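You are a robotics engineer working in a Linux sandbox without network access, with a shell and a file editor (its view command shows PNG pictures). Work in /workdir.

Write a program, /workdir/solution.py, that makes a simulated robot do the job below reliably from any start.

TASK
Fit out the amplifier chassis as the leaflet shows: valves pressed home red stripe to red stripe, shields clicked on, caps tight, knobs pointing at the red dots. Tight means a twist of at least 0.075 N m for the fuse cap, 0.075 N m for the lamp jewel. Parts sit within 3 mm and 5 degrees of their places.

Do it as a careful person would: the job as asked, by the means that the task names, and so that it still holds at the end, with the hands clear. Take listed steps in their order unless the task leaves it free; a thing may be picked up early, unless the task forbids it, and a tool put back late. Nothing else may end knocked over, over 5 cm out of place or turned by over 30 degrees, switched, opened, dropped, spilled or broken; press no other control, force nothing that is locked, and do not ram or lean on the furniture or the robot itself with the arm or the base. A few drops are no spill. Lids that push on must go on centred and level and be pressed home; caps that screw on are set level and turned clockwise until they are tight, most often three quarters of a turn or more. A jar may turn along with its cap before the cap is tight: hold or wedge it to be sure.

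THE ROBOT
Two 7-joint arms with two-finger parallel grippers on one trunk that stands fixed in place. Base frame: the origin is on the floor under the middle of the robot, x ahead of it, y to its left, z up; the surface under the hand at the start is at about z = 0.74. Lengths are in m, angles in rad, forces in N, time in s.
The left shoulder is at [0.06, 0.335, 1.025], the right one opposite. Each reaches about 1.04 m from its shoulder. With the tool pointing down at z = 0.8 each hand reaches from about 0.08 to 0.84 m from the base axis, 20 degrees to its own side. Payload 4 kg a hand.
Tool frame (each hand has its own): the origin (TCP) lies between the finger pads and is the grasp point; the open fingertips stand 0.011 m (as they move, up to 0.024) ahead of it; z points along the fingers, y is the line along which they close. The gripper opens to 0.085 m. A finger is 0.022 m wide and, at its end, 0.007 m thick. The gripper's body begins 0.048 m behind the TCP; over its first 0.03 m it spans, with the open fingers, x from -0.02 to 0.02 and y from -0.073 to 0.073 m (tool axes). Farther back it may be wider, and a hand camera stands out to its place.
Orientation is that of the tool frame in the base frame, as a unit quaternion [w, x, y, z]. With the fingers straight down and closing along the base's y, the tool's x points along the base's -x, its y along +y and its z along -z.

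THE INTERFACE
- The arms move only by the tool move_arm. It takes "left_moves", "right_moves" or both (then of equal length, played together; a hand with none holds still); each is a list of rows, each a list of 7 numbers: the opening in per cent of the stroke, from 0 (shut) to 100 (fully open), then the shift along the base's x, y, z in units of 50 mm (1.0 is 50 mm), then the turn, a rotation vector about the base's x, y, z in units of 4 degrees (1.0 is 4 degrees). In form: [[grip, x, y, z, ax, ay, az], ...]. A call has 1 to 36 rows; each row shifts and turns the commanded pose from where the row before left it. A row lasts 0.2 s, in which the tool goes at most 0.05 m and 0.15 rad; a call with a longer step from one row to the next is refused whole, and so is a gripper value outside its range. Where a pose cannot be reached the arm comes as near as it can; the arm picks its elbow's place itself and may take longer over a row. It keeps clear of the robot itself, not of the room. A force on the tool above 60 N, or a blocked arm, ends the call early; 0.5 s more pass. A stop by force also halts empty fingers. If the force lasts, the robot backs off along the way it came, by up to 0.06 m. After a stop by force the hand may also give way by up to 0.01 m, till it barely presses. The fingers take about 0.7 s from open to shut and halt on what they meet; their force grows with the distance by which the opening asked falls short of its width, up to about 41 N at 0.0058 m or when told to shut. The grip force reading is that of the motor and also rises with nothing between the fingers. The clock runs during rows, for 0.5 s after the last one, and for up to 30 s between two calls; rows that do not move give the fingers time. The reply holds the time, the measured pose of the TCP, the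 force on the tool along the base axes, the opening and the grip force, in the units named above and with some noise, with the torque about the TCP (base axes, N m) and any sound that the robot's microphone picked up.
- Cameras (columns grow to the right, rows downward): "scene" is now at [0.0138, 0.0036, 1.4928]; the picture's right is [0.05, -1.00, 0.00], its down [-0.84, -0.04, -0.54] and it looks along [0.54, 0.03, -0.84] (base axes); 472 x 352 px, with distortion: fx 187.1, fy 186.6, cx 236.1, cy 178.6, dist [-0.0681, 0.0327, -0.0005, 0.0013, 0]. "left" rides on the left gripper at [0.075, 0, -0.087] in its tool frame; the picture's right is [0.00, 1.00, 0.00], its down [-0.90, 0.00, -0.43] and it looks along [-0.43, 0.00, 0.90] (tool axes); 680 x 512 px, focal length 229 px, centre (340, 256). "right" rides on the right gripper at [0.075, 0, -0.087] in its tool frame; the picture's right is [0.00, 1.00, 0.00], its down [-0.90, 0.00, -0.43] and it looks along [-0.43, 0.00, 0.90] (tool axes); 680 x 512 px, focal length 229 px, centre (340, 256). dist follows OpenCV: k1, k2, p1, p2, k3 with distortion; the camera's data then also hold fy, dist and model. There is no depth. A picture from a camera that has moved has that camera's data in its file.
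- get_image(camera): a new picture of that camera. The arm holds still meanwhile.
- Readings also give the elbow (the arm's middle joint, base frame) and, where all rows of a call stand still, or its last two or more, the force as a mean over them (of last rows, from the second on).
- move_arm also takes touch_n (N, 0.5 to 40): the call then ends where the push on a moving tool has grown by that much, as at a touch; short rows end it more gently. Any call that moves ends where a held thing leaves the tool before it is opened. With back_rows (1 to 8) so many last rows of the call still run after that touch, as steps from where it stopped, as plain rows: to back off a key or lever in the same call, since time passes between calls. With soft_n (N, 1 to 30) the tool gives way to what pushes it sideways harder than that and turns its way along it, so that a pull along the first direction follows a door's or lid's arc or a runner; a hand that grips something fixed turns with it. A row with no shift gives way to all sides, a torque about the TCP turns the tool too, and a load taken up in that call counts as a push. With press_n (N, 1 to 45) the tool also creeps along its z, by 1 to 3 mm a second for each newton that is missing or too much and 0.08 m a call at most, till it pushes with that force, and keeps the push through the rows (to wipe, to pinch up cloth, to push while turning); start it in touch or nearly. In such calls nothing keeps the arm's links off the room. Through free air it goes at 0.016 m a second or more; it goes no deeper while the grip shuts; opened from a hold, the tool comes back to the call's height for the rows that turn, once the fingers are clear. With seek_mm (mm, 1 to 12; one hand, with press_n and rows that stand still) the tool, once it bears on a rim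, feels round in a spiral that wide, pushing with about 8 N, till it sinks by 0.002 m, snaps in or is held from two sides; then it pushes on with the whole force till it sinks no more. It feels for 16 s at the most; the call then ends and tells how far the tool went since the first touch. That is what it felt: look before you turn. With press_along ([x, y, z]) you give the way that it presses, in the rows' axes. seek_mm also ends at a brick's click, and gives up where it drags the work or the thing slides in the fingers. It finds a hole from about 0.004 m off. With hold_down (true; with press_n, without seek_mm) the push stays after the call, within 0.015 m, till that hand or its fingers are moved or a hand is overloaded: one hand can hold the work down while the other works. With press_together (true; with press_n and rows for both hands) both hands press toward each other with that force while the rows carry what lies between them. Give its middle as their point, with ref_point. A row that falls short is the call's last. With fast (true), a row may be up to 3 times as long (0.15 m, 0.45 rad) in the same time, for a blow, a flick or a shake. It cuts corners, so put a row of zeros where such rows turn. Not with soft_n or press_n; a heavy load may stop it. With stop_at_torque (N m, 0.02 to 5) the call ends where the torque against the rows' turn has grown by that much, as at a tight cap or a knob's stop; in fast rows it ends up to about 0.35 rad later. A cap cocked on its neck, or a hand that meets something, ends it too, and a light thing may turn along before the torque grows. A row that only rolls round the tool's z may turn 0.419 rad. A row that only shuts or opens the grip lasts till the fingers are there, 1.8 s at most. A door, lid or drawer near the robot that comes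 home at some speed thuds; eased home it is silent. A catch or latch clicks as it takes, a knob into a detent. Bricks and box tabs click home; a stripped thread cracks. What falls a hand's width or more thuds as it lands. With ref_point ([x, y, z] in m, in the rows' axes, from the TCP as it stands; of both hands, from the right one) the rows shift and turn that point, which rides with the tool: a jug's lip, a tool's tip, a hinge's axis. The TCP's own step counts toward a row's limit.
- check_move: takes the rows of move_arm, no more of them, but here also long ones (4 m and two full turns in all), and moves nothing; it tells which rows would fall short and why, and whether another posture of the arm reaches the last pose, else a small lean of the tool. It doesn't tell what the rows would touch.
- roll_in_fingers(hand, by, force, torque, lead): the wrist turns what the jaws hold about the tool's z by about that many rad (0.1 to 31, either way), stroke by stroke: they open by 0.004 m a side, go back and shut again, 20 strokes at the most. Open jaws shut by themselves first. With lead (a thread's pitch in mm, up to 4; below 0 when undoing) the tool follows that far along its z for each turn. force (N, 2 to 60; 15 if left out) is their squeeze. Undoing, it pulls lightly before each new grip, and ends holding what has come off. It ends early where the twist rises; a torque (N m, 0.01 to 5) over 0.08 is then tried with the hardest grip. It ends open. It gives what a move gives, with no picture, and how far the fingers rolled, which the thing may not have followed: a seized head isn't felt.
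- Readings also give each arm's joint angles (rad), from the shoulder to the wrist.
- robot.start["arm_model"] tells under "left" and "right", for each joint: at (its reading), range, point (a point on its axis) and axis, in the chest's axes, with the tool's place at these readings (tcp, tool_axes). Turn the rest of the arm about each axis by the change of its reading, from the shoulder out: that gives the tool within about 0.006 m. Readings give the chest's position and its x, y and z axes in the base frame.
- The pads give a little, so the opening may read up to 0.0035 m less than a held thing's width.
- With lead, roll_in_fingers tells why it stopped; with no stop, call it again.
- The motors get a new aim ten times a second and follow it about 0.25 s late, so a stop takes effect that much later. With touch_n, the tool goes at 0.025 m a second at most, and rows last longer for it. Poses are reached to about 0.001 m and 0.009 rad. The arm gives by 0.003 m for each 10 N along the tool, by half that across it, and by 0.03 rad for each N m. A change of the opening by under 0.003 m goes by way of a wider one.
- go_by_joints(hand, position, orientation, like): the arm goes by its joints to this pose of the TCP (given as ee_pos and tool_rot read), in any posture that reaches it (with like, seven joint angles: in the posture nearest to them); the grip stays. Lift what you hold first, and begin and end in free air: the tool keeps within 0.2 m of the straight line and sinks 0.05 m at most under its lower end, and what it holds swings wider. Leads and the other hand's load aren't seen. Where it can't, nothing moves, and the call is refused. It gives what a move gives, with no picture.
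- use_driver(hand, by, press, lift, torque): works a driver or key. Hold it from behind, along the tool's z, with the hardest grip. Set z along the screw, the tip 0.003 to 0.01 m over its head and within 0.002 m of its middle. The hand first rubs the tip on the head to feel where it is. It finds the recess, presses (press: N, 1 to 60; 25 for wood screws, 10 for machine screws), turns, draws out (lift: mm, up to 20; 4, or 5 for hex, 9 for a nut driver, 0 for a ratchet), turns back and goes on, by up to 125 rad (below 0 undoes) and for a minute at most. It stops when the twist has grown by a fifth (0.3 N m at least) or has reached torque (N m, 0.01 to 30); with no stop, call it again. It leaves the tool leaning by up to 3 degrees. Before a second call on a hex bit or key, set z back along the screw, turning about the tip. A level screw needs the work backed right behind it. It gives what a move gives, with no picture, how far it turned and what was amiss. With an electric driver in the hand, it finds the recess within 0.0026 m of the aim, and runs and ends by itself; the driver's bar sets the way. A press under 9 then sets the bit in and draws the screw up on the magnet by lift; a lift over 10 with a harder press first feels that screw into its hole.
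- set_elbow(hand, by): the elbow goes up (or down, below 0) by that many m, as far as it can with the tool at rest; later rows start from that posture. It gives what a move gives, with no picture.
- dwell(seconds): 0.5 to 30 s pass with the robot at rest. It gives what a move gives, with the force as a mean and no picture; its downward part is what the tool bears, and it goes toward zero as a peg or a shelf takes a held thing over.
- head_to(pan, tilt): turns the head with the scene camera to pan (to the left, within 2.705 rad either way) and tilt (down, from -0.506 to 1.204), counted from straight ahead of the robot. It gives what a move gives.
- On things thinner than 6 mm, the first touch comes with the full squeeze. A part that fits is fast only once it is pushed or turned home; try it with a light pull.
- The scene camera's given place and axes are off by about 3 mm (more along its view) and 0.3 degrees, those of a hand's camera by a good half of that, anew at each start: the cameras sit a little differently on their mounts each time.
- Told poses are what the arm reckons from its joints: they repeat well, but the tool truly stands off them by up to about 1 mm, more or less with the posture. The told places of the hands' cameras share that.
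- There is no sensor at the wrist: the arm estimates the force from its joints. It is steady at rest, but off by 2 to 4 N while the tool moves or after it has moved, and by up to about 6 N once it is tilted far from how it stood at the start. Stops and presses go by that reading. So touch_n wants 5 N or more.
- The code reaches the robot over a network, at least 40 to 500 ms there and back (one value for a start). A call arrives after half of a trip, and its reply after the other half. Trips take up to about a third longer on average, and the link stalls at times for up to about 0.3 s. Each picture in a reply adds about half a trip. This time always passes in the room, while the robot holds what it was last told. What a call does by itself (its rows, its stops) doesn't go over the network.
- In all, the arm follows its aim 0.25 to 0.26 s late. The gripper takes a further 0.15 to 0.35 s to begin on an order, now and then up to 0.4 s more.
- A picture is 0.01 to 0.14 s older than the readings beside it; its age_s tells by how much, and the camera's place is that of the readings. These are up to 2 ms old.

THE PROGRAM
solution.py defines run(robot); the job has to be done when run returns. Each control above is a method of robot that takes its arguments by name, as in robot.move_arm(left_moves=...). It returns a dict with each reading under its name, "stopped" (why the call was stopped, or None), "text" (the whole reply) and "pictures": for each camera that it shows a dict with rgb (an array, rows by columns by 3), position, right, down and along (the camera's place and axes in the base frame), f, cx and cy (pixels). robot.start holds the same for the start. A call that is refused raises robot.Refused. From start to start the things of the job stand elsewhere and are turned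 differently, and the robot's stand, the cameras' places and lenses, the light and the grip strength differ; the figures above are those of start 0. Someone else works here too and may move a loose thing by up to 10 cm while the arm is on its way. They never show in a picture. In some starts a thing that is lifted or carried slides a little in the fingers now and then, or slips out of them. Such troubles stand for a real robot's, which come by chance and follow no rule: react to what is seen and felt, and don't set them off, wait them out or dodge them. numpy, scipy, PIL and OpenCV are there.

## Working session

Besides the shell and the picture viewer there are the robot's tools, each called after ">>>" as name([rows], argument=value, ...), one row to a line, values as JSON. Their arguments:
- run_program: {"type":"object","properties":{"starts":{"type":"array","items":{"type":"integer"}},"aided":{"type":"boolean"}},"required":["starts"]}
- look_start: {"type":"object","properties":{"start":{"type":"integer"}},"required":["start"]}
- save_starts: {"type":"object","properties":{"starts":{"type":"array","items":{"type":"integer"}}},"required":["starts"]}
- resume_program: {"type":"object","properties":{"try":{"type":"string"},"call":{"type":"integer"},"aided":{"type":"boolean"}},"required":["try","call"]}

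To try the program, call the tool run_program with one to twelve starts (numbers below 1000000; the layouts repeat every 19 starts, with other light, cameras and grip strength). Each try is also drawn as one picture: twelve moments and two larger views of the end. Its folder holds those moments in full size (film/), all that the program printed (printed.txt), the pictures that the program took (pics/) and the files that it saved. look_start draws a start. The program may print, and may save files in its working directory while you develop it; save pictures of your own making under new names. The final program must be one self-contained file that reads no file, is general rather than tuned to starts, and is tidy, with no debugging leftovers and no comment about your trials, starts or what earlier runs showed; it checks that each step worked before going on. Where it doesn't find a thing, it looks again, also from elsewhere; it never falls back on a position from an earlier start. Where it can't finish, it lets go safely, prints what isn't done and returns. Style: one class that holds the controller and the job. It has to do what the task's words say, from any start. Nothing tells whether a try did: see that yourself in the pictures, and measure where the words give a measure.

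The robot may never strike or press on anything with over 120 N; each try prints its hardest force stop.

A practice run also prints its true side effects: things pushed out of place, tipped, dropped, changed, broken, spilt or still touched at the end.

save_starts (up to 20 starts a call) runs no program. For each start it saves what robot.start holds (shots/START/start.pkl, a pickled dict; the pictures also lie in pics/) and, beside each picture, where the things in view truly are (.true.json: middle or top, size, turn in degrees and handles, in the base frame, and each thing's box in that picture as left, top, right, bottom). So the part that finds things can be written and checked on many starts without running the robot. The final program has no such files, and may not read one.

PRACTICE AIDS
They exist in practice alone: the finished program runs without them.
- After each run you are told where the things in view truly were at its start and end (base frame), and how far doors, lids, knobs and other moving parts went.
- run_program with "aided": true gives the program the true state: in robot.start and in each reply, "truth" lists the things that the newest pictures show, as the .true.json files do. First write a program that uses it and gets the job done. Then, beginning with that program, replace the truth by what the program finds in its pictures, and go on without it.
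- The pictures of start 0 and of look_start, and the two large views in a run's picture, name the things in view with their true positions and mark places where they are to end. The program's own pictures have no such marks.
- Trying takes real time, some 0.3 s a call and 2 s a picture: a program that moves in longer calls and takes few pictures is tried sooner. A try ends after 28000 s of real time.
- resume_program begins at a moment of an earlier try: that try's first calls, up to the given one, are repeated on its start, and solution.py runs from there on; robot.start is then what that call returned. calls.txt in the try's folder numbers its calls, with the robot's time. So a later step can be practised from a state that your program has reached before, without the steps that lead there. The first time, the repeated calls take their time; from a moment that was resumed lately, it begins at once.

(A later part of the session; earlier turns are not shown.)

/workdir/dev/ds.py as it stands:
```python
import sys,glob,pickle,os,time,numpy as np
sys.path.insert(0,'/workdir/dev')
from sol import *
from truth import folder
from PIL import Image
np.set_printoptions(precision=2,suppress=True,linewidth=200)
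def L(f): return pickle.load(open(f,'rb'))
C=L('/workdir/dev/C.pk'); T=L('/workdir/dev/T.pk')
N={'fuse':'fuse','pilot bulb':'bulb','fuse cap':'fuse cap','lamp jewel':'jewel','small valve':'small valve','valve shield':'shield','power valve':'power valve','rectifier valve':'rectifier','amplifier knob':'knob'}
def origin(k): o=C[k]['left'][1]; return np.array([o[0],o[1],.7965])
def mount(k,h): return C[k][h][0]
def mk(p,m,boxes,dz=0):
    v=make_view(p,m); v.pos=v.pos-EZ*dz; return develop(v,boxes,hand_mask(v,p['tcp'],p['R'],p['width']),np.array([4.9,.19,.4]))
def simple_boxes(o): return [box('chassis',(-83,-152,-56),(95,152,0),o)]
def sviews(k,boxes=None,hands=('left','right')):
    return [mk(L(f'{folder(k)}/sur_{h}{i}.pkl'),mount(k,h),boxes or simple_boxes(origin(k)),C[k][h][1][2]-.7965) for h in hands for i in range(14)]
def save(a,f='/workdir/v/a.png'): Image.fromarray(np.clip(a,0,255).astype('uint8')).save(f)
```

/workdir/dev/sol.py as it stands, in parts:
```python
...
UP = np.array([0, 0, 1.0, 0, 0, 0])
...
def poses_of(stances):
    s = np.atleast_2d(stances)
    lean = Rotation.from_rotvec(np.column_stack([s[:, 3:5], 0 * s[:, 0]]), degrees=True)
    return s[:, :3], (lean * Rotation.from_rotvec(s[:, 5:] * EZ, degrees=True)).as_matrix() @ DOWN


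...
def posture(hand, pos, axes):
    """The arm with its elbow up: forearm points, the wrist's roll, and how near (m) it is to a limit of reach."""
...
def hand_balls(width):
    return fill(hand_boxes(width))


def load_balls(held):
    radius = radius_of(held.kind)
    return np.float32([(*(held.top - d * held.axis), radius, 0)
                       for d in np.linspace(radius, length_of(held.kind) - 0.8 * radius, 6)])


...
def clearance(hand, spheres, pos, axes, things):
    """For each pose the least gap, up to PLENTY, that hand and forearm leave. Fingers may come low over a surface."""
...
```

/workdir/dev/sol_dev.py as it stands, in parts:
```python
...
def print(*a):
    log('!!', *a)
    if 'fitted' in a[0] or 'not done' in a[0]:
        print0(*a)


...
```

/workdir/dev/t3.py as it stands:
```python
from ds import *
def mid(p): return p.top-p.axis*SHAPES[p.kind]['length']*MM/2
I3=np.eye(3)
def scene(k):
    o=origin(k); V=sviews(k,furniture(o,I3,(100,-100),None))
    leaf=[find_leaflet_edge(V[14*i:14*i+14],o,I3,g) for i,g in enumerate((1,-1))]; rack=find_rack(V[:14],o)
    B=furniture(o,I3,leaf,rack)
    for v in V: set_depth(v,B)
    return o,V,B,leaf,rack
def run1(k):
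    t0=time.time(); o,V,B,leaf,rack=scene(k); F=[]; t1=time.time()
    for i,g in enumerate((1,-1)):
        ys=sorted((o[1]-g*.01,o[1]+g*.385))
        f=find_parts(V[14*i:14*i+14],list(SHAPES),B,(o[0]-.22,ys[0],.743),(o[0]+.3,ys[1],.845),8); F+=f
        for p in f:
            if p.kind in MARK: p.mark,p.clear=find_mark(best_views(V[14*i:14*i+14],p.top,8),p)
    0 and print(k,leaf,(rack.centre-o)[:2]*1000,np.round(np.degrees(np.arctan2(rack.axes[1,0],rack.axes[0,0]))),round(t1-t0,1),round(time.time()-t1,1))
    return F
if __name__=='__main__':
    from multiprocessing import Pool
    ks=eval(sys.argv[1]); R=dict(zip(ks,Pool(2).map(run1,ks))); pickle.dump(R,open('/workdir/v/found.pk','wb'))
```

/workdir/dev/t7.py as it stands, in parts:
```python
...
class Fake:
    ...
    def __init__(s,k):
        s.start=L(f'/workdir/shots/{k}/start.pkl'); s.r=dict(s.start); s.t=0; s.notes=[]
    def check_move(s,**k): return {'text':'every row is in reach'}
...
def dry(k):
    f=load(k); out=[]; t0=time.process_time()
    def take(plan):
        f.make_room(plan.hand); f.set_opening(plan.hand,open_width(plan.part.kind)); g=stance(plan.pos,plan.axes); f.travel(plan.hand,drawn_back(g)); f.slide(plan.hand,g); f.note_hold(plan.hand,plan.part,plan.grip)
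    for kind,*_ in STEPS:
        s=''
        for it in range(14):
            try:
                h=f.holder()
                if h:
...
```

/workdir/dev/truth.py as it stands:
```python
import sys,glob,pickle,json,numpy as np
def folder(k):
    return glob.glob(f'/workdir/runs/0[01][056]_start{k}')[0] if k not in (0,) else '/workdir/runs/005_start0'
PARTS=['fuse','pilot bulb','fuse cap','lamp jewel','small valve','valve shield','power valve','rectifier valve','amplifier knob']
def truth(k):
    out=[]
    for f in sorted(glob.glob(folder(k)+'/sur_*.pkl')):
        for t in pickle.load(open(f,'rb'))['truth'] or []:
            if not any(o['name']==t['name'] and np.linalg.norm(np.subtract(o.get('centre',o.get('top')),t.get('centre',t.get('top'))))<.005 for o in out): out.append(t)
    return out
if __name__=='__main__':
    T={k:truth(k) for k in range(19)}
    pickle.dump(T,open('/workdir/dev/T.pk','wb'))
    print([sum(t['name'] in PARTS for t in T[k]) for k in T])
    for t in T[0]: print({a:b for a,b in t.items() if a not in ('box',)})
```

```bash
cd /workdir/dev; export OMP_NUM_THREADS=1 OPENBLAS_NUM_THREADS=1; sed -i "s/s.r=dict(s.start); s.t=0/s.r=dict(s.start); s.r['left_joint angles']=s.r['right_joint angles']=[0,.3,0,1,0,1,0]; s.t=0/; s/f=load(k); out=\[\]/f=load(k); f.read=f.robot.r; out=[]/" t7.py; cat > nw.py <<'E'
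from ds import *
for f in sorted(glob.glob('../v/nw*.pk')):
    d=L(f); h,a,g,o=d['hand'],d['start'],d['goal'],d['o']
    sp=np.vstack([hand_balls(round(d['width'],3))]+([load_balls(d['held'])] if d['held'] else []))
    R=lambda s:np.round(np.r_[(s[:3]-o)*1000,s[3:]])
    print(f,h,np.round(o*1000),R(a),R(g),d['held'] and d['held'].kind)
    for s in (a,g):
        col=np.array([s+UP*z for z in np.arange(0,.13,.02)]); P=poses_of(col)
        print('   gap',np.round(clearance(h,sp,*P,d['things'])*1000),'slack',np.round(posture(h,*P)[2]*1000),'roll',np.round(posture(h,*P)[1][0]))
        z=P[0][[0,3,6]],P[1][[0,3,6]]
        print('     ',[min(d['things'],key=lambda t:clearance(h,sp,z[0][i:i+1],z[1][i:i+1],[t])[0]).__dict__.get('name','part') for i in range(3)])
E
python3 nw.py
```

```text
../v/nw0_1.pk left [514.   0. 796.] [   0. -122.  134.    0.   -0.  421.] [-102. -120.   66.    0.  -25.  540.] None
   gap [20. 30. 30. 30. 30. 30. 30.] slack [51. 44. 37. 29. 21. 13.  4.] roll -74.0
      ['part', 'chassis', 'chassis']
   gap [ 13.   8.   4.   0.  -3.  -7. -10.] slack [ 92.  99. 107. 115. 123. 131. 139.] roll 88.0
      ['trunk', 'trunk', 'trunk']
../v/nw10_1.pk left [516.  -1. 796.] [   0. -122.  134.   -0.   -0.   56.] [-101. -120.   66.    0.  -25.  180.] None
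   gap [20. 30. 30. 30. 30. 30. 30.] slack [49. 42. 35. 28. 20. 11.  2.] roll -79.0
      ['part', 'chassis', 'chassis']
   gap [14. 10.  6.  2. -2. -5. -9.] slack [ 92. 100. 107. 115. 123. 131. 139.] roll 88.0
      ['trunk', 'trunk', 'trunk']
../v/nw12_1.pk right [ 464. -100.  796.] [  74. -306.   28.  -25.   -0.  -45.] [  -6. -238.    1.    0.  -25.   90.] None
   gap [28. 30. 30. 30. 30. 30. 30.] slack [112. 119. 127. 134. 142. 150. 153.] roll 104.0
      ['part', 'chassis', 'chassis']
   gap [13. 27. 30. 30. 30. 30. 30.] slack [  9.  -5. -20. -35. -22.  -7.   8.] roll 90.0
      ['part', 'chassis', 'chassis']
../v/nw13_50.pk left [515.   0. 796.] [   0. -122.  134.    0.   -0.  775.] [ -95. -123.   75.    0.  -25.  900.] None
   gap [20. 30. 30. 30. 30. 30. 30.] slack [51. 44. 37. 29. 21. 13.  4.] roll -80.0
      ['part', 'chassis', 'chassis']
   gap [15. 11.  7.  3. -1. -4. -7.] slack [ 96. 104. 111. 119. 127. 135. 144.] roll 86.0
      ['trunk', 'trunk', 'trunk']
../v/nw15_16.pk left [466.  -0. 796.] [  47. -202.   40.    0.    0.  460.] [   0.  125.  141.    0.    0. -180.] shield
   gap [27. 30. 30. 30. 30. 30. 22.] slack [ 17.  13.   9.   4.  -1.  -7. -13.] roll -30.0
      ['chassis', 'chassis', 'shelf']
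   gap [ 9. 29. 30. 30. 30. 30. 30.] slack [144. 154. 148. 138. 128. 117. 107.] roll 27.0
      ['part', 'chassis', 'chassis']
../v/nw16_13.pk left [516. 100. 796.] [ 105. -193.   40.   -0.    0.  140.] [  0.  80. 141.   0.  -0.  50.] shield
   gap [20. 26. 30. 30. 30. 14. -6.] slack [ 15.  11.   7.   2.  -3.  -9. -15.] roll -3.0
      ['transformer', 'chassis', 'shelf']
   gap [ 9. 29. 30. 30. 30. 30. 30.] slack [150. 152. 142. 132. 122. 112. 102.] roll -111.0
      ['part', 'chassis', 'chassis']
../v/nw18_1.pk right [664. -50. 796.] [-102. -186.   -0.   25.    0. -290.] [-199. -225.  -18.    0.  -25. -425.] None
   gap [22. 30. 30. 30. 30. 30. 30.] slack [106. 112. 119. 126. 133. 141. 148.] roll -80.0
      ['part', 'chassis', 'chassis']
   gap [12. 30. 30. 30. 30. 30. 30.] slack [ 17.   5.  -8. -18. -20. -11.   1.] roll -60.0
      ['chassis', 'chassis', 'chassis']
../v/nw1_22.pk left [515.  49. 796.] [ 86. -86. 108.  -0.  -0.  45.] [-108. -133.   38.    0.  -25.    0.] None
   gap [ 30.  28.   8. -10. -26. -36. -36.] slack [46. 41. 34. 27. 20. 12.  4.] roll -101.0
      ['chassis', 'shelf', 'shelf']
   gap [ 17.  11.   6.   1.  -4.  -8. -12.] slack [ 71.  78.  85.  93. 101. 109. 117.] roll -85.0
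      ['trunk', 'trunk', 'trunk']
../v/nw1_6.pk right [515.  49. 796.] [-134.  -18.   12.   -0.  -25.   55.] [-212. -127.  -18.   25.    0. -215.] None
   gap [ 12.   6.  -1.  -8. -13. -14. -11.] slack [49. 55. 61. 69. 77. 85. 93.] roll 126.0
      ['trunk', 'trunk', 'trunk']
   gap [13. 30. 30. 30. 30. 30. 30.] slack [26. 29. 31. 35. 41. 49. 58.] roll 41.0
      ['chassis', 'chassis', 'chassis']
../v/nw4_8.pk left [464.  -1. 796.] [-125. -328.    1.   -0.    0.  150.] [-58. -72.  67.   0.  -0.  70.] jewel
   gap [28. 30. 30. 30. 30. 30. 30.] slack [  5.   2.  -1.  -4.  -8. -13. -18.] roll 37.0
      ['chassis', 'chassis', 'chassis']
   gap [10. 30. 30. 30. 30. 30. 30.] slack [134. 142. 151. 152. 143. 134. 124.] roll -60.0
      ['part', 'chassis', 'chassis']
../v/nw6_24.pk left [466.  -1. 796.] [  52. -199.   40.    0.    0.   90.] [  0. 125. 141.   0.  -0.  50.] shield
   gap [27. 30. 30. 30. 30. 30. 19.] slack [ 16.  12.   8.   4.  -2.  -7. -14.] roll -41.0
      ['chassis', 'chassis', 'shelf']
   gap [ 9. 29. 30. 30. 30. 30. 30.] slack [144. 154. 148. 138. 128. 117. 107.] roll -103.0
      ['part', 'chassis', 'chassis']
../v/nw6_54.pk right [466.  -1. 796.] [ -13. -311.    3.  -25.    0.  280.] [ -21. -279.   -2.    0.  -25.  415.] None
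   gap [30. 30. 30. 30. 30. 30. 30.] slack [ 99. 106. 115. 123. 132. 141. 150.] roll 51.0
      ['chassis', 'chassis', 'chassis']
   gap [30. 30. 30. 30. 30. 30. 30.] slack [ 14.   2. -11. -20. -17.  -5.   9.] roll 61.0
      ['chassis', 'chassis', 'chassis']
../v/nw7_22.pk left [466.   1. 796.] [-106.  629.  174.    0.    0.   80.] [-150. -109.    8.   45.  -11.  -57.] None
   gap [30. 30. 30. 30. 30. 30. 30.] slack [153. 148. 138. 127. 117. 106.  96.] roll -145.0
      ['chassis', 'chassis', 'chassis']
   gap [13. 12. 11.  9.  8.  7.  7.] slack [30. 25. 20. 15.  9.  2. -5.] roll -162.0
      ['trunk', 'trunk', 'trunk']
../v/nw7_23.pk left [466.   1. 796.] [-106.  629.  174.    0.    0.   80.] [-48. -63. 122.  45. -11. -12.] None
   gap [30. 30. 30. 30. 30. 30. 30.] slack [153. 148. 138. 127. 117. 106.  96.] roll -145.0
      ['chassis', 'chassis', 'chassis']
   gap [14. 15. 24. 25. 23. 21. 19.] slack [ 13.   7.  -1.  -8. -17. -26. -36.] roll -130.0
      ['part', 'neck', 'neck']
../v/nw7_24.pk left [466.   1. 796.] [-106.  629.  174.    0.    0.   80.] [-115.  -92.   34.   45.  -11.  -12.] None
   gap [30. 30. 30. 30. 30. 30. 30.] slack [153. 148. 138. 127. 117. 106.  96.] roll -145.0
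      ['chassis', 'chassis', 'chassis']
   gap [20. 30. 29. 28. 27. 19. 12.] slack [31. 26. 20. 14.  8.  1. -6.] roll -120.0
      ['part', 'trunk', 'plug']
../v/nw7_26.pk left [466.   1. 796.] [-106.  629.  174.    0.    0.   80.] [-156. -115.   48.   22.   -6.  -57.] None
   gap [30. 30. 30. 30. 30. 30. 30.] slack [153. 148. 138. 127. 117. 106.  96.] roll -145.0
      ['chassis', 'chassis', 'chassis']
   gap [16. 13. 11.  9.  7.  6.  4.] slack [108. 100.  93.  85.  77.  69.  60.] roll -164.0
      ['trunk', 'trunk', 'trunk']
../v/nw7_27.pk left [466.   1. 796.] [-106.  629.  174.    0.    0.   80.] [-104.  -87.   64.   22.   -6.  213.] None
   gap [30. 30. 30. 30. 30. 30. 30.] slack [153. 148. 138. 127. 117. 106.  96.] roll -145.0
      ['chassis', 'chassis', 'chassis']
   gap [16. 11.  8.  6.  6.  6. 10.] slack [107. 100.  92.  84.  76.  67.  58.] roll 101.0
      ['plug', 'plug', 'plug']
../v/nw7_28.pk left [466.   1. 796.] [-106.  629.  174.    0.    0.   80.] [-146.  -75.   24.   45.  -11.  258.] None
   gap [30. 30. 30. 30. 30. 30. 30.] slack [153. 148. 138. 127. 117. 106.  96.] roll -145.0
      ['chassis', 'chassis', 'chassis']
   gap [16. 14. 13. 11. 10.  8.  7.] slack [47. 42. 37. 31. 25. 18. 11.] roll 154.0
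      ['trunk', 'trunk', 'trunk']
../v/nw7_30.pk left [466.   1. 796.] [-106.  629.  174.    0.    0.   80.] [-158. -125.   54.   22.   -6.  -57.] None
   gap [30. 30. 30. 30. 30. 30. 30.] slack [153. 148. 138. 127. 117. 106.  96.] roll -145.0
      ['chassis', 'chassis', 'chassis']
   gap [14. 12. 10.  8.  7.  5.  4.] slack [101.  94.  86.  78.  70.  62.  53.] roll -164.0
      ['trunk', 'trunk', 'trunk']
../v/nw7_31.pk left [466.   1. 796.] [-106.  629.  174.    0.    0.   80.] [-106.  -97.   71.   22.   -6.  213.] None
   gap [30. 30. 30. 30. 30. 30. 30.] slack [153. 148. 138. 127. 117. 106.  96.] roll -145.0
      ['chassis', 'chassis', 'chassis']
   gap [23. 20. 17. 16. 16. 17. 19.] slack [101.  93.  85.  77.  69.  60.  51.] roll 101.0
      ['plug', 'plug', 'plug']
../v/nw7_32.pk left [466.   1. 796.] [-106.  629.  174.    0.    0.   80.] [-151. -112.    3.   45.  -11.  213.] None
   gap [30. 30. 30. 30. 30. 30. 30.] slack [153. 148. 138. 127. 117. 106.  96.] roll -145.0
      ['chassis', 'chassis', 'chassis']
   gap [13. 12. 11. 10.  9.  8.  7.] slack [29. 25. 20. 14.  8.  2. -5.] roll 108.0
      ['trunk', 'trunk', 'trunk']
../v/nw7_34.pk left [466.   1. 796.] [-106.  629.  174.    0.    0.   80.] [-160. -124.   59.   22.   -6.  -57.] None
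   gap [30. 30. 30. 30. 30. 30. 30.] slack [153. 148. 138. 127. 117. 106.  96.] roll -145.0
      ['chassis', 'chassis', 'chassis']
   gap [12. 10.  8.  7.  5.  3.  2.] slack [100.  93.  85.  77.  69.  60.  51.] roll -164.0
      ['trunk', 'trunk', 'trunk']
../v/nw7_35.pk left [466.   1. 796.] [-106.  629.  174.    0.    0.   80.] [-108.  -96.   76.   22.   -6.  213.] None
   gap [30. 30. 30. 30. 30. 30. 30.] slack [153. 148. 138. 127. 117. 106.  96.] roll -145.0
      ['chassis', 'chassis', 'chassis']
   gap [22. 18. 15. 15. 15. 18. 18.] slack [100.  92.  84.  76.  68.  59.  50.] roll 101.0
      ['plug', 'plug', 'plug']
../v/nw7_36.pk left [466.   1. 796.] [-106.  629.  174.    0.    0.   80.] [-150.  -84.   36.   45.  -11.  258.] None
   gap [30. 30. 30. 30. 30. 30. 30.] slack [153. 148. 138. 127. 117. 106.  96.] roll -145.0
      ['chassis', 'chassis', 'chassis']
   gap [12. 11. 10.  8.  7.  6.  4.] slack [40. 34. 29. 23. 16. 10.  2.] roll 154.0
      ['trunk', 'trunk', 'trunk']
../v/nw7_38.pk left [466.   1. 796.] [-106.  629.  174.    0.    0.   80.] [-152.  -99.    8.   45.  -11.  -57.] None
   gap [30. 30. 30. 30. 30. 30. 30.] slack [153. 148. 138. 127. 117. 106.  96.] roll -145.0
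      ['chassis', 'chassis', 'chassis']
   gap [12. 11. 10.  9.  7.  6.  5.] slack [37. 33. 27. 22. 16. 10.  3.] roll -161.0
      ['trunk', 'trunk', 'trunk']
../v/nw7_39.pk left [466.   1. 796.] [-106.  629.  174.    0.    0.   80.] [-50. -53. 122.  45. -11. -12.] None
   gap [30. 30. 30. 30. 30. 30. 30.] slack [153. 148. 138. 127. 117. 106.  96.] roll -145.0
      ['chassis', 'chassis', 'chassis']
   gap [18. 19. 18. 19. 17. 15. 11.] slack [ 20.  14.   7.  -1.  -9. -17. -26.] roll -129.0
      ['part', 'neck', 'wrist']
../v/nw7_40.pk left [466.   1. 796.] [-106.  629.  174.    0.    0.   80.] [-117.  -81.   34.   45.  -11.  -12.] None
   gap [30. 30. 30. 30. 30. 30. 30.] slack [153. 148. 138. 127. 117. 106.  96.] roll -145.0
      ['chassis', 'chassis', 'chassis']
   gap [10. 23. 28. 20. 17. 12.  2.] slack [38. 33. 27. 21. 15.  8.  1.] roll -119.0
      ['part', 'plug', 'plug']
../v/nw7_42.pk left [466.   1. 796.] [-106.  629.  174.    0.    0.   80.] [-125.  -85.   26.   45.  -11.  -57.] None
   gap [30. 30. 30. 30. 30. 30. 30.] slack [153. 148. 138. 127. 117. 106.  96.] roll -145.0
      ['chassis', 'chassis', 'chassis']
   gap [21. 26. 24. 23. 21. 20. 13.] slack [39. 34. 28. 22. 16. 10.  3.] roll -163.0
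      ['part', 'trunk', 'plug']
../v/nw7_43.pk left [466.   1. 796.] [-106.  629.  174.    0.    0.   80.] [-112.  -86.   70.   22.   -6.  213.] None
   gap [30. 30. 30. 30. 30. 30. 30.] slack [153. 148. 138. 127. 117. 106.  96.] roll -145.0
      ['chassis', 'chassis', 'chassis']
   gap [17. 12.  7.  6.  7.  8.  8.] slack [107.  99.  91.  83.  75.  66.  57.] roll 102.0
      ['plug', 'plug', 'plug']
../v/nw7_44.pk left [466.   1. 796.] [-106.  629.  174.    0.    0.   80.] [-160. -115.   53.   22.   -6.  213.] None
   gap [30. 30. 30. 30. 30. 30. 30.] slack [153. 148. 138. 127. 117. 106.  96.] roll -145.0
      ['chassis', 'chassis', 'chassis']
   gap [13. 11.  9.  7.  5.  3.  2.] slack [106.  99.  91.  83.  75.  67.  58.] roll 107.0
      ['trunk', 'trunk', 'trunk']
../v/nw7_46.pk left [466.   1. 796.] [-106.  629.  174.    0.    0.   80.] [-148.  -98.   -2.   45.  -11.  -57.] None
   gap [30. 30. 30. 30. 30. 30. 30.] slack [153. 148. 138. 127. 117. 106.  96.] roll -145.0
      ['chassis', 'chassis', 'chassis']
   gap [15. 14. 13. 11. 10.  9.  8.] slack [39. 35. 30. 25. 19. 13.  6.] roll -161.0
      ['part', 'trunk', 'trunk']
../v/nw7_47.pk left [466.   1. 796.] [-106.  629.  174.    0.    0.   80.] [-141.  -72.   26.   45.  -11.  258.] None
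   gap [30. 30. 30. 30. 30. 30. 30.] slack [153. 148. 138. 127. 117. 106.  96.] roll -145.0
      ['chassis', 'chassis', 'chassis']
   gap [19. 17. 15. 14. 12. 11.  9.] slack [48. 43. 37. 31. 25. 19. 12.] roll 154.0
      ['trunk', 'trunk', 'trunk']
../v/nw7_48.pk left [466.   1. 796.] [-106.  629.  174.    0.    0.   80.] [-144.  -99.   -1.   45.  -11.  213.] None
   gap [30. 30. 30. 30. 30. 30. 30.] slack [153. 148. 138. 127. 117. 106.  96.] roll -145.0
      ['chassis', 'chassis', 'chassis']
   gap [14. 16. 15. 14. 13. 11. 10.] slack [38. 34. 29. 23. 18. 12.  5.] roll 108.0
      ['part', 'trunk', 'trunk']
../v/nw7_50.pk left [466.   1. 796.] [-106.  629.  174.    0.    0.   80.] [-156. -116.   55.   22.   -6.  -57.] None
   gap [30. 30. 30. 30. 30. 30. 30.] slack [153. 148. 138. 127. 117. 106.  96.] roll -145.0
      ['chassis', 'chassis', 'chassis']
   gap [15. 13. 11.  9.  7.  5.  4.] slack [104.  97.  89.  82.  73.  65.  56.] roll -164.0
      ['trunk', 'trunk', 'trunk']
../v/nw7_51.pk left [466.   1. 796.] [-106.  629.  174.    0.    0.   80.] [-149. -103.    4.   45.  -11.  213.] None
   gap [30. 30. 30. 30. 30. 30. 30.] slack [153. 148. 138. 127. 117. 106.  96.] roll -145.0
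      ['chassis', 'chassis', 'chassis']
   gap [14. 13. 12. 11. 10.  8.  7.] slack [35. 30. 25. 20. 14.  8.  1.] roll 108.0
      ['trunk', 'trunk', 'trunk']
../v/nw7_52.pk left [466.   1. 796.] [-106.  629.  174.    0.    0.   80.] [-146.  -76.   31.   45.  -11.  258.] None
   gap [30. 30. 30. 30. 30. 30. 30.] slack [153. 148. 138. 127. 117. 106.  96.] roll -145.0
      ['chassis', 'chassis', 'chassis']
   gap [15. 14. 12. 11.  9.  8.  7.] slack [45. 39. 34. 28. 22. 15.  8.] roll 154.0
      ['trunk', 'trunk', 'trunk']
../v/nw7_56.pk right [466.   1. 796.] [  89. -308.    1.    0.    0.  -35.] [ -16. -260.  -10.    0.  -25.   10.] None
   gap [30. 30. 30. 30. 30. 30. 30.] slack [ 92. 100. 109. 118. 127. 136. 145.] roll 142.0
      ['chassis', 'chassis', 'chassis']
   gap [30. 30. 30. 30. 30. 30. 30.] slack [ 18.   5.  -7. -15. -14.  -5.   7.] roll 17.0
      ['chassis', 'chassis', 'chassis']
../v/nw8_9.pk right [415. -51. 796.] [ 87.  25.  94. -25.   0. -45.] [-149.  268.   -9.    0.    0.  -90.] None
   gap [28. 30. 30. 30. 30. 30. 30.] slack [87. 79. 71. 63. 54. 45. 36.] roll 86.0
      ['transformer', 'chassis', 'chassis']
   gap [12. 10.  7.  5.  2.  0. -2.] slack [126. 134. 130. 126. 122. 116. 111.] roll 20.0
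      ['trunk', 'trunk', 'trunk']
../v/nw9_13.pk right [514.  -1. 796.] [ 256. -285.   40.    0.    0. -310.] [  0. 125. 141.  -0.  -0. -70.] shield
   gap [10. 10. 10. 10. 12. 14. -6.] slack [  8.   5.   1.  -4.  -9. -15. -21.] roll -134.0
      ['leaflet', 'leaflet', 'shelf']
   gap [ 9. 29. 30. 30. 30. 30. 30.] slack [47. 40. 33. 25. 17.  8. -1.] roll 65.0
      ['part', 'chassis', 'chassis']
```

```bash
cd /workdir; ls; ls runs | tail -5; wc -l src/*.py; cat dev/build.sh
```

```text
dev
pics
runs
shots
solution.py
src
start0
v
014_start0
014_start19
015_start0
015_start4
015_start5
  117 src/a_head.py
  521 src/b_see.py
  163 src/c_room.py
  307 src/d_plan.py
  798 src/e_job.py
 1906 total
#!/bin/sh
# build.sh        -> dev/sol.py (clean) and dev/sol_dev.py (with the #D log lines and dev/tail.py)
# build.sh dev|final -> also copies one of them to solution.py
cd /workdir; cat src/[a-z]_*.py | grep -v '^ *#D ' > dev/sol.py
(cat src/[a-z]_*.py | sed 's/^\( *\)#D /\1/'; cat dev/tail.py) > dev/sol_dev.py
[ "$1" = dev ] && cp dev/sol_dev.py solution.py
[ "$1" = final ] && cp dev/sol.py solution.py
python3 -c "import ast;ast.parse(open('dev/sol.py').read());ast.parse(open('dev/sol_dev.py').read())"
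```

```bash
cd /workdir; cat src/a_head.py; cat src/d_plan.py
```

```text
"""Fit out the valve amplifier chassis in the order that its leaflet shows."""
import re
from functools import lru_cache
from itertools import product
from types import SimpleNamespace as Record

import cv2
import numpy as np
from scipy.ndimage import maximum_filter
from scipy.optimize import least_squares
from scipy.spatial.transform import Rotation

cv2.setNumThreads(1)

MM = 1e-3
EX, EY, EZ = np.eye(3)
DOWN = np.diag([-1.0, 1.0, -1.0])
SIDE = {'left': 1, 'right': -1}
OTHER = {'left': 'right', 'right': 'left'}
BENCH_Z = 0.74


# ---------------------------------------------------------------- geometry

def unit(v):
    return v / np.maximum(np.linalg.norm(v, axis=-1, keepdims=True), 1e-9)


def turn(axis, degrees):
    return Rotation.from_rotvec(np.radians(degrees) * unit(np.asarray(axis, float))).as_matrix()


def swing(a, b):
    """The shortest rotation that takes direction a to direction b."""
    return turn(np.cross(a, b), angle(a, b))


def angle(a, b):
    return np.degrees(np.arctan2(np.linalg.norm(np.cross(a, b), axis=-1), np.sum(a * b, -1)))


def wrap(degrees):
    return (degrees + 180) % 360 - 180


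def bearing(v):
    return np.degrees(np.arctan2(v[1], v[0]))


def across(axis):
    """Two unit vectors square to the axis and to each other."""
    u = unit(np.cross(EY if abs(axis[2]) > 0.7 else EZ, axis))
    return u, np.cross(axis, u)


def ramp(value, zero, one):
    return np.clip((value - zero) / (one - zero), 0, 1)


def box(name, low, high, origin=(0, 0, 0), axes=np.eye(3)):
    """A box given by two corners (mm) in the frame at origin with these axes."""
    low, high = np.array(low) * MM, np.array(high) * MM
    return Record(name=name, centre=origin + axes @ (low + high) / 2, half=abs(high - low) / 2, axes=axes)


def corners(b):
    return b.centre + np.array(list(product((-1, 1), repeat=3))) * b.half @ b.axes.T


def placed(thing, pos, axes):
    """A box or a part, given in the frame at pos with these axes, in the frame outside it."""
    fields = dict(vars(thing))
    for name, value in vars(thing).items():
        if name in ('centre', 'top'):
            fields[name] = pos + axes @ value
        elif name in ('axes', 'axis', 'mark') and value is not None:
            fields[name] = axes @ value
    return Record(**fields)


def box_gap(b, points):
    q = abs((points - b.centre) @ b.axes) - b.half
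    return np.linalg.norm(np.maximum(q, 0), axis=-1) + np.minimum(q.max(-1), 0)


def plane_grid(centre, axes, rows, columns, step):
    a, b = np.arange(-rows, rows + 1) * step, np.arange(-columns, columns + 1) * step
    return centre + a[:, None, None] * axes[:, 0] + b[None, :, None] * axes[:, 1]


# ---------------------------------------------------------------- the hand

def reach_of_tips(width):
    """How far the fingertips stand ahead of the TCP at this opening."""
    return 0.024 - 0.013 * (max(width - 0.01, 0) / 0.075) ** 2


def hand_boxes(width):
    """The gripper, its camera and the wrist as boxes in the tool frame."""
    w, tip = width / MM / 2, reach_of_tips(width) / MM
    boxes = [box('palm', (-20, -40, -100), (20, 40, -48)),
             box('camera', (20, -16, -118), (99, 16, -80)),
             box('plug', (-57, -20, -126), (-20, 20, -79)),
             box('bracket', (20, -50, -190), (83, 50, -129)),
             box('neck', (-36, -36, -240), (36, 36, -88)),
             box('wrist', (-50, -50, -370), (50, 50, -240))]
    for s in (-1, 1):
        boxes.append(box('finger', (-11, s * w, tip - 40), (11, s * (w + 8), tip)))
        joint, corner, knuckle = (w + 7.5, tip - 44.5), (w + 25.5, tip - 51), (max(58, w + 25), -72)
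        for a, b, depth in ((joint, corner, 13.5), (corner, knuckle, 13.5), (joint, (12.7, -78), 19.5)):
            a, b = np.array([0, s * a[0], a[1]]), np.array([0, s * b[0], b[1]])
            along = unit(b - a)
            axes = np.stack([EX, np.cross(along, EX), along], 1)
            boxes.append(box('link', (-depth, -6.5, -6), (depth, 6.5, np.linalg.norm(b - a) + 6), a * MM, axes))
        boxes.append(box('link', (-13.5, s * 30, -88), (13.5, s * (max(58, w + 25) + 5), -66)))
    return boxes



# ---------------------------------------------------------------- reach and clearance

UPPER_ARM, FOREARM, WRIST = 0.421, 0.314, 0.3095
FULL_WIDTH = 0.085
PLENTY = 0.03
STANDOFF = 0.045
UP = np.array([0, 0, 1.0, 0, 0, 0])


def stance(pos, axes, near=0):
    """A pose as six numbers: place, lean from the vertical (a level rotation vector) and yaw, both in degrees."""
    lean = swing(-EZ, axes[:, 2])
    yaw = bearing(lean.T @ axes @ -EX)
    return np.array([*pos, *Rotation.from_matrix(lean).as_rotvec(degrees=True)[:2], near + wrap(yaw - near)])


def poses_of(stances):
    s = np.atleast_2d(stances)
    lean = Rotation.from_rotvec(np.column_stack([s[:, 3:5], 0 * s[:, 0]]), degrees=True)
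    return s[:, :3], (lean * Rotation.from_rotvec(s[:, 5:] * EZ, degrees=True)).as_matrix() @ DOWN


def pose_of(one):
    pos, axes = poses_of(one)
    return pos[0], axes[0]


def drawn_back(one, distance=STANDOFF):
    return np.append(one[:3] - distance * pose_of(one)[1][:, 2], one[3:])


def between(a, b, step, degrees):
    """Stances from a (left out) to b, no farther apart than this."""
    n = max(np.linalg.norm(b[:3] - a[:3]) / step, (np.linalg.norm(b[3:5] - a[3:5]) + abs(b[5] - a[5])) / degrees, 1)
    return np.linspace(a, b, int(np.ceil(n)) + 1)[1:]


def posture(hand, pos, axes):
    """The arm with its elbow up: forearm points, the wrist's roll, and how near (m) it is to a limit of reach."""
    shoulder = np.array([0.06, SIDE[hand] * 0.335, 1.025])
    wrist = pos - WRIST * axes[:, :, 2]
    span = np.linalg.norm(wrist - shoulder, axis=1, keepdims=True)
    along = (wrist - shoulder) / span
    out = (UPPER_ARM ** 2 - FOREARM ** 2 + span ** 2) / (2 * span)
    elbow = shoulder + out * along + np.sqrt(np.maximum(UPPER_ARM ** 2 - out ** 2, 0)) * unit(EZ - along * along[:, 2:])
    x, y, z = np.einsum('pi,pij->jp', unit(wrist - elbow), axes)
    roll, bend = np.degrees(np.arctan2(y, x)), np.degrees(np.arccos(np.clip(z, -1, 1)))
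    slack = np.min([0.73 - span[:, 0], span[:, 0] - 0.25, (116 - bend) * 0.003, (bend - 12) * 0.003], axis=0)
    return np.stack([wrist, (wrist + elbow) / 2, elbow], 1), roll, slack


def leeway(hand, pos, axes):
    _, roll, slack = posture(hand, pos, axes)
    return np.minimum(slack, (168 - abs(roll)) * 0.002)


def nearer_hand(point):
    return 'left' if point[1] > 0 else 'right'


def fill(boxes):
    """Balls (x, y, z, radius, whether part of a finger) that fill the boxes."""
    rows = []
    for b in boxes:
        radius = b.half.min()
        spans = [np.linspace(radius - h, h - radius, int(np.ceil((h - radius) / radius * 1.2)) + 1) for h in b.half]
        rows += [(*(b.centre + b.axes @ p), radius, b.name == 'finger') for p in product(*spans)]
    return np.array(rows, np.float32)


@lru_cache(maxsize=None)
def hand_balls(width):
    return fill(hand_boxes(width))


def load_balls(held):
    radius = radius_of(held.kind)
    return np.float32([(*(held.top - d * held.axis), radius, 0)
                       for d in np.linspace(radius, length_of(held.kind) - 0.8 * radius, 6)])


def gap_to(thing, points):
    """The distance of the points from a box or a part."""
    if hasattr(thing, 'half'):
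        return box_gap(thing, points)
    d = points - middle_of(thing)
    along = d @ thing.axis
    q = np.stack([abs(along) - length_of(thing.kind) / 2,
                  np.sqrt(np.maximum((d * d).sum(-1) - along ** 2, 0)) - radius_of(thing.kind)], -1)
    return np.linalg.norm(np.maximum(q, 0), axis=-1) + np.minimum(q.max(-1), 0)


def bounds(thing):
    if hasattr(thing, 'half'):
        centre, half = thing.centre, abs(thing.axes) @ thing.half
    else:
        centre, half = middle_of(thing), abs(thing.axis) * length_of(thing.kind) / 2 + radius_of(thing.kind)
    return np.float32(centre - half), np.float32(centre + half)


def clearance(hand, spheres, pos, axes, things):
    """For each pose the least gap, up to PLENTY, that hand and forearm leave. Fingers may come low over a surface."""
    centres = np.float32(pos[:, None] + spheres[:, :3] @ axes.transpose(0, 2, 1))
    centres[..., 2] += 0.003 * spheres[:, 4]
    centres = np.concatenate([centres, np.float32(posture(hand, pos, axes)[0])], 1)
    radii = np.append(spheres[:, 3], [0.055] * 3)
    gaps = np.minimum(centres[..., 2] - BENCH_Z - radii, PLENTY)
    low, high = centres.min(0) - radii[:, None] - PLENTY, centres.max(0) + radii[:, None] + PLENTY
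    for thing in things:
        a, b = bounds(thing)
        near = np.flatnonzero(((low < b) & (high > a)).all(1))
        if len(near):
            gaps[:, near] = np.minimum(gaps[:, near], gap_to(thing, centres[:, near]) - radii[near])
    return gaps.min(1)


def tightness(gap):
    """The cost of leaving no more than this gap."""
    return np.where(gap < 0.001, np.inf, (np.maximum(0.009 - gap, 0) / 0.004) ** 2 + 8 * (PLENTY - gap))


def strain(slack):
    """The cost of coming this near to a limit of reach."""
    return np.where(slack < 0, np.inf, ramp(slack, 0.035, 0) ** 2)


def windings(hand, start, goal):
    """The goal with its yaw wound either way round, first the way that doesn't run the wrist into its stop."""
    short = wrap(goal[5] - start[5])
    goals = [np.append(goal[:5], start[5] + yaw) for yaw in (short, short - np.copysign(360, short))]
    roll = posture(hand, *poses_of(np.linspace(start, goals[0], 30)))[1]
    return goals[::-1] if abs(np.diff(roll)).max() > 180 else goals


def plan_route(hand, spheres, start, goal, things, haze, lane):
    """The corners of a way that keeps clear of things: straight, over them, or by the lane at x = lane.

    Away from its ends it also stays over the haze, the room into which tall things may have been moved.
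    """
    ways = [np.array([start, goal])]
    heights = [*np.arange(min(start[2], goal[2]), 1.1, 0.02), max(start[2], goal[2])]
    for z, via in product(heights, ([], [start], [goal], [start, goal])):
        xy = np.array([start[:2]] + [(lane, v[1]) for v in via] + [goal[:2]])
        share = np.cumsum(np.r_[0, np.linalg.norm(np.diff(xy, axis=0), axis=1) + 1e-3])[:, None]
        level = np.column_stack([xy, np.full(len(xy), z), start[3:] + share / share[-1] * (goal - start)[3:]])
        ways.append(np.array([start, *level, goal]))

    def effort(way):
        return np.linalg.norm(np.diff(way[:, :3], axis=0), axis=1).sum() + 0.02 * len(way)

    best = np.inf, None
    for way in sorted(ways, key=effort):
        if effort(way) > best[0]:
            break
        pos, axes = poses_of(np.vstack([way[:1]] + [between(a, b, 0.014, 10) for a, b in zip(way, way[1:])]))
        slack = posture(hand, pos, axes)[2]
        if slack.min() < min(slack[0], slack[-1], 0) - 0.004:
            continue
        gap = clearance(hand, spheres, pos, axes, things)
        gone, to_go = np.linalg.norm(pos - pos[0], axis=1), np.linalg.norm(pos - pos[-1], axis=1)
        wanted = np.minimum(np.minimum(gap[0] + 0.3 * gone, gap[-1] + 0.3 * to_go), 0.016)
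        cost = effort(way) + 20 * np.maximum(wanted - gap, 0).sum()
        if gap.min() < min(gap[0] - 0.002, gap[-1] - 0.002, 0.004) or cost > best[0]:
            continue
        abroad = np.minimum(*(np.linalg.norm(pos[:, :2] - end[:2], axis=1) for end in (start, goal))) > 0.06
        if abroad.any():
            cost += 3 * np.maximum(0.004 - clearance(hand, spheres, pos[abroad], axes[abroad], haze), 0).sum()
        best = min(best, (cost, way), key=lambda b: b[0])
    return best[1]


def travel_times(hand, start, stances):
    roll = posture(hand, *poses_of(np.vstack([start, stances])))[1]
    steps = np.array(stances) - start
    return np.linalg.norm(steps[:, :3], axis=1) / 0.2 + np.linalg.norm(steps[:, 3:5], axis=1) / 20 + abs(roll[1:] - roll[0]) / 40


def short_tour(hand, start, stances):
    """The stances in an order that always goes on to the nearest."""
    left, tour = list(stances), [start]
    while left:
        tour.append(left.pop(travel_times(hand, tour[-1], left).argmin()))
    return tour[1:]


def plan_views(hand, targets, anchors, leans, heights, floor, start, things, count, valve=None):
    """Stances, clear of things, from which the hand's camera sees the targets from near and from different sides.

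    If a valve is given, one of them faces its stripe.
    """
    camera, looking = np.array([0.075, 0, -0.087]), turn(EY, -25.5)
    offsets = list(product((-0.1, 0.35, 0.7), (-0.7, -0.35, 0, 0.35, 0.7))) if len(anchors) == 1 else [(0.1, 0)]
    first = start[5] + ((bearing(valve.mark) - start[5]) % 45 if valve else 0)
    turns = np.array([(0, 0, 0, *lean, first + yaw) for lean in leans for yaw in range(-180, 180, 45)])
    shifts = np.array([h * np.array([u, v, -1]) - camera for h in heights for u, v in offsets])
    stances = np.array([(*(anchor + axes @ shift), *s[3:])
                        for anchor in anchors for s, axes in zip(turns, poses_of(turns)[1]) for shift in shifts])
    stances = stances[(leeway(hand, *poses_of(stances)) > 0.008) & (stances[:, 2] > floor)]
    if not len(stances):
        return []
    pos, axes = poses_of(stances)
    rays = np.float32(targets - (pos + axes @ camera)[:, None])
    x, y, z = np.moveaxis(rays @ axes @ looking, -1, 0)
    down, side, distance = -x / np.maximum(z, 1e-3), abs(y) / np.maximum(z, 1e-3), np.linalg.norm(rays, axis=-1)
    seen = (down > -0.95) & (side < 1.2) & ((down < 0.05) | (side < 0.25) & (down < 0.4)) & (distance < 0.4)
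    rays /= distance[..., None]
    for thing in things:
        gaps = gap_to(thing, targets)
        near = np.flatnonzero((gaps > 0) & (gaps < 0.1))
        for back in (0.015, 0.03, 0.05, 0.08, 0.12) if len(near) else ():
            seen[:, near] &= gap_to(thing, targets[near] - back * rays[:, near]) > 0
    gain = np.zeros((*seen.shape, 4, 4), np.float32)
    gain[..., :3, :3] = np.eye(3) - rays[..., None] * rays[..., None, :]
    if valve:
        gain[..., 3, 3] = ramp(-rays @ valve.mark, 0.1, 0.55) / (1 + (rays @ np.cross(valve.axis, valve.mark) / 0.12) ** 2)
    gain *= (seen * (0.15 / distance) ** 2)[..., None, None]
    known = np.tile(np.float32(0.05 * np.eye(4)), (len(targets), 1, 1))
    spheres = np.vstack([hand_balls(FULL_WIDTH), hand_balls(0.02)])
    chosen, at, barred = [], start, np.zeros(len(stances), bool)
    for _ in range(count):
        haste = 0.1 if len(anchors) == 1 else 0.005
        worth = np.log(np.linalg.det(known + gain)).mean(1) - haste * travel_times(hand, at, stances)
        ranking = np.argsort(-worth)
        for batch in np.array_split(ranking[~barred[ranking]], len(ranking) // 25 + 1):
            if len(batch):
                barred[batch] = clearance(hand, spheres, pos[batch], axes[batch], things) < 0.012
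                if not barred[batch].all():
                    break
        if barred.all():
            break
        k = ranking[~barred[ranking]][0]
        chosen.append(stances[k])
        known, at = known + gain[k], stances[k]
        barred |= np.linalg.norm((stances - at) * [1, 1, 1, 0.002, 0.002, 0.002], axis=1) < 0.03
    return chosen


# ---------------------------------------------------------------- grips

# In mm under the top: where the fingertips go in a grip from the top (best, least), and the stretch that can be gripped.
GRIP = {'fuse': (9, 7, 0, 32), 'bulb': (11, 9, 3, 27), 'fuse cap': (13, 10, 0, 18), 'jewel': (18, 16, 4, 22),
        'knob': (13, 10, 0, 17), 'shield': (24, 14, 0, 67), 'small valve': (24, 20, 12, 49),
        'power valve': (28, 22, 12, 68), 'rectifier': (30, 22, 10, 82)}
ROLLS = np.arange(0, 360, 10)
SCREWED = ('jewel', 'fuse cap')
# The cost of standing a part on the bench for a new grip: the more, the likelier it topples.
STANDING = {'jewel': 2.2, 'fuse cap': 2.2, 'knob': 2.2, 'shield': 2.2, 'small valve': 3, 'fuse': 3, 'bulb': 3.5}


def open_width(kind):
    return round(2 * radius_of(kind) + 0.008, 3)


@lru_cache(maxsize=None)
def grips(kind):
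    """Ways to hold a part: slant of the fingers to its axis, its top and axis in the tool frame, and a cost."""
    best, least, first, last = GRIP[kind]
    tip, ways = reach_of_tips(2 * radius_of(kind)), []
    body = fill([b for b in hand_boxes(2 * radius_of(kind)) if b.name not in ('finger', 'link')])
    for depth, cost in ((best, 0), (least, 0.6)):
        ways.append(Record(kind=kind, slant=0, top=EZ * (tip - depth * MM), axis=-EZ, cost=cost, free=0))
    for slant, flip, depth, deep in product((20, 45, 65, 90, 115, 135), (1, -1), np.linspace(first + 3, last, 7), (1.6, 3.2, 5.5, 9)):
        sin, cos = np.sin(np.radians(slant)), np.cos(np.radians(slant))
        upper = depth - min(11 / sin, deep / max(-cos, 1e-3))
        lower = depth + min(11 / sin, deep / max(cos, 1e-3))
        covered = min(lower, last) - max(upper, first)
        if covered > 7:
            axis = np.array([flip * sin, 0, -cos])
            middle = (min(lower, last) + max(upper, first)) / 2
            cost = ramp(covered, 16, 7) + ramp(deep + 6 * abs(cos), 9, 0) + abs(middle - SHAPES[kind]['length'] / 2) / 60
            way = Record(kind=kind, slant=slant, top=EZ * (tip - deep * MM) + depth * MM * axis, axis=axis, cost=cost,
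                         free=upper - 13 * abs(cos) / sin)
            if (gap_to(way, body[:, :3]) - body[:, 3]).min() > 0.002:
                ways.append(way)
    return ways


def tool_poses(held, top, axis):
    """The poses of the tool, rolled round the axis, that put a held part's top and axis here."""
    frame = np.stack([np.cross(EY, held.axis), EY, held.axis], 1)
    level = across(axis)[0] if abs(axis[2]) > 0.995 else unit(np.cross(EZ, axis))
    rolls = Rotation.from_rotvec(np.outer(np.radians(ROLLS), axis)).as_matrix()
    axes = rolls @ np.stack([np.cross(level, axis), level, axis], 1) @ frame.T
    return top - axes @ held.top, axes


def fingertips(pos, axes, width):
    """The corners of the fingers' ends at each pose."""
    tips = np.array([(x, y * (width / 2 + out), reach_of_tips(width))
                     for x in (-0.011, 0, 0.011) for y in (-1, 1) for out in (0.002, 0.008)])
    return pos[:, None] + tips @ axes.transpose(0, 2, 1)


def ways_on(grip):
    """What can be done with a part that is held like this, and what each way costs in itself."""
    kind, costs = grip.kind, {'lay': 7}
    if grip.slant <= (0 if kind in SCREWED else 45):
        costs['insert'] = grip.slant / 18
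    if kind in STANDING and grip.slant <= 90:
        costs['stand'] = STANDING[kind]
    if grip.slant >= 65 and grip.free > GRIP[kind][1] + 3:
        costs['pass'] = 3
    elif length_of(kind) > 0.05:
        costs['pass'] = 6
    return costs
```

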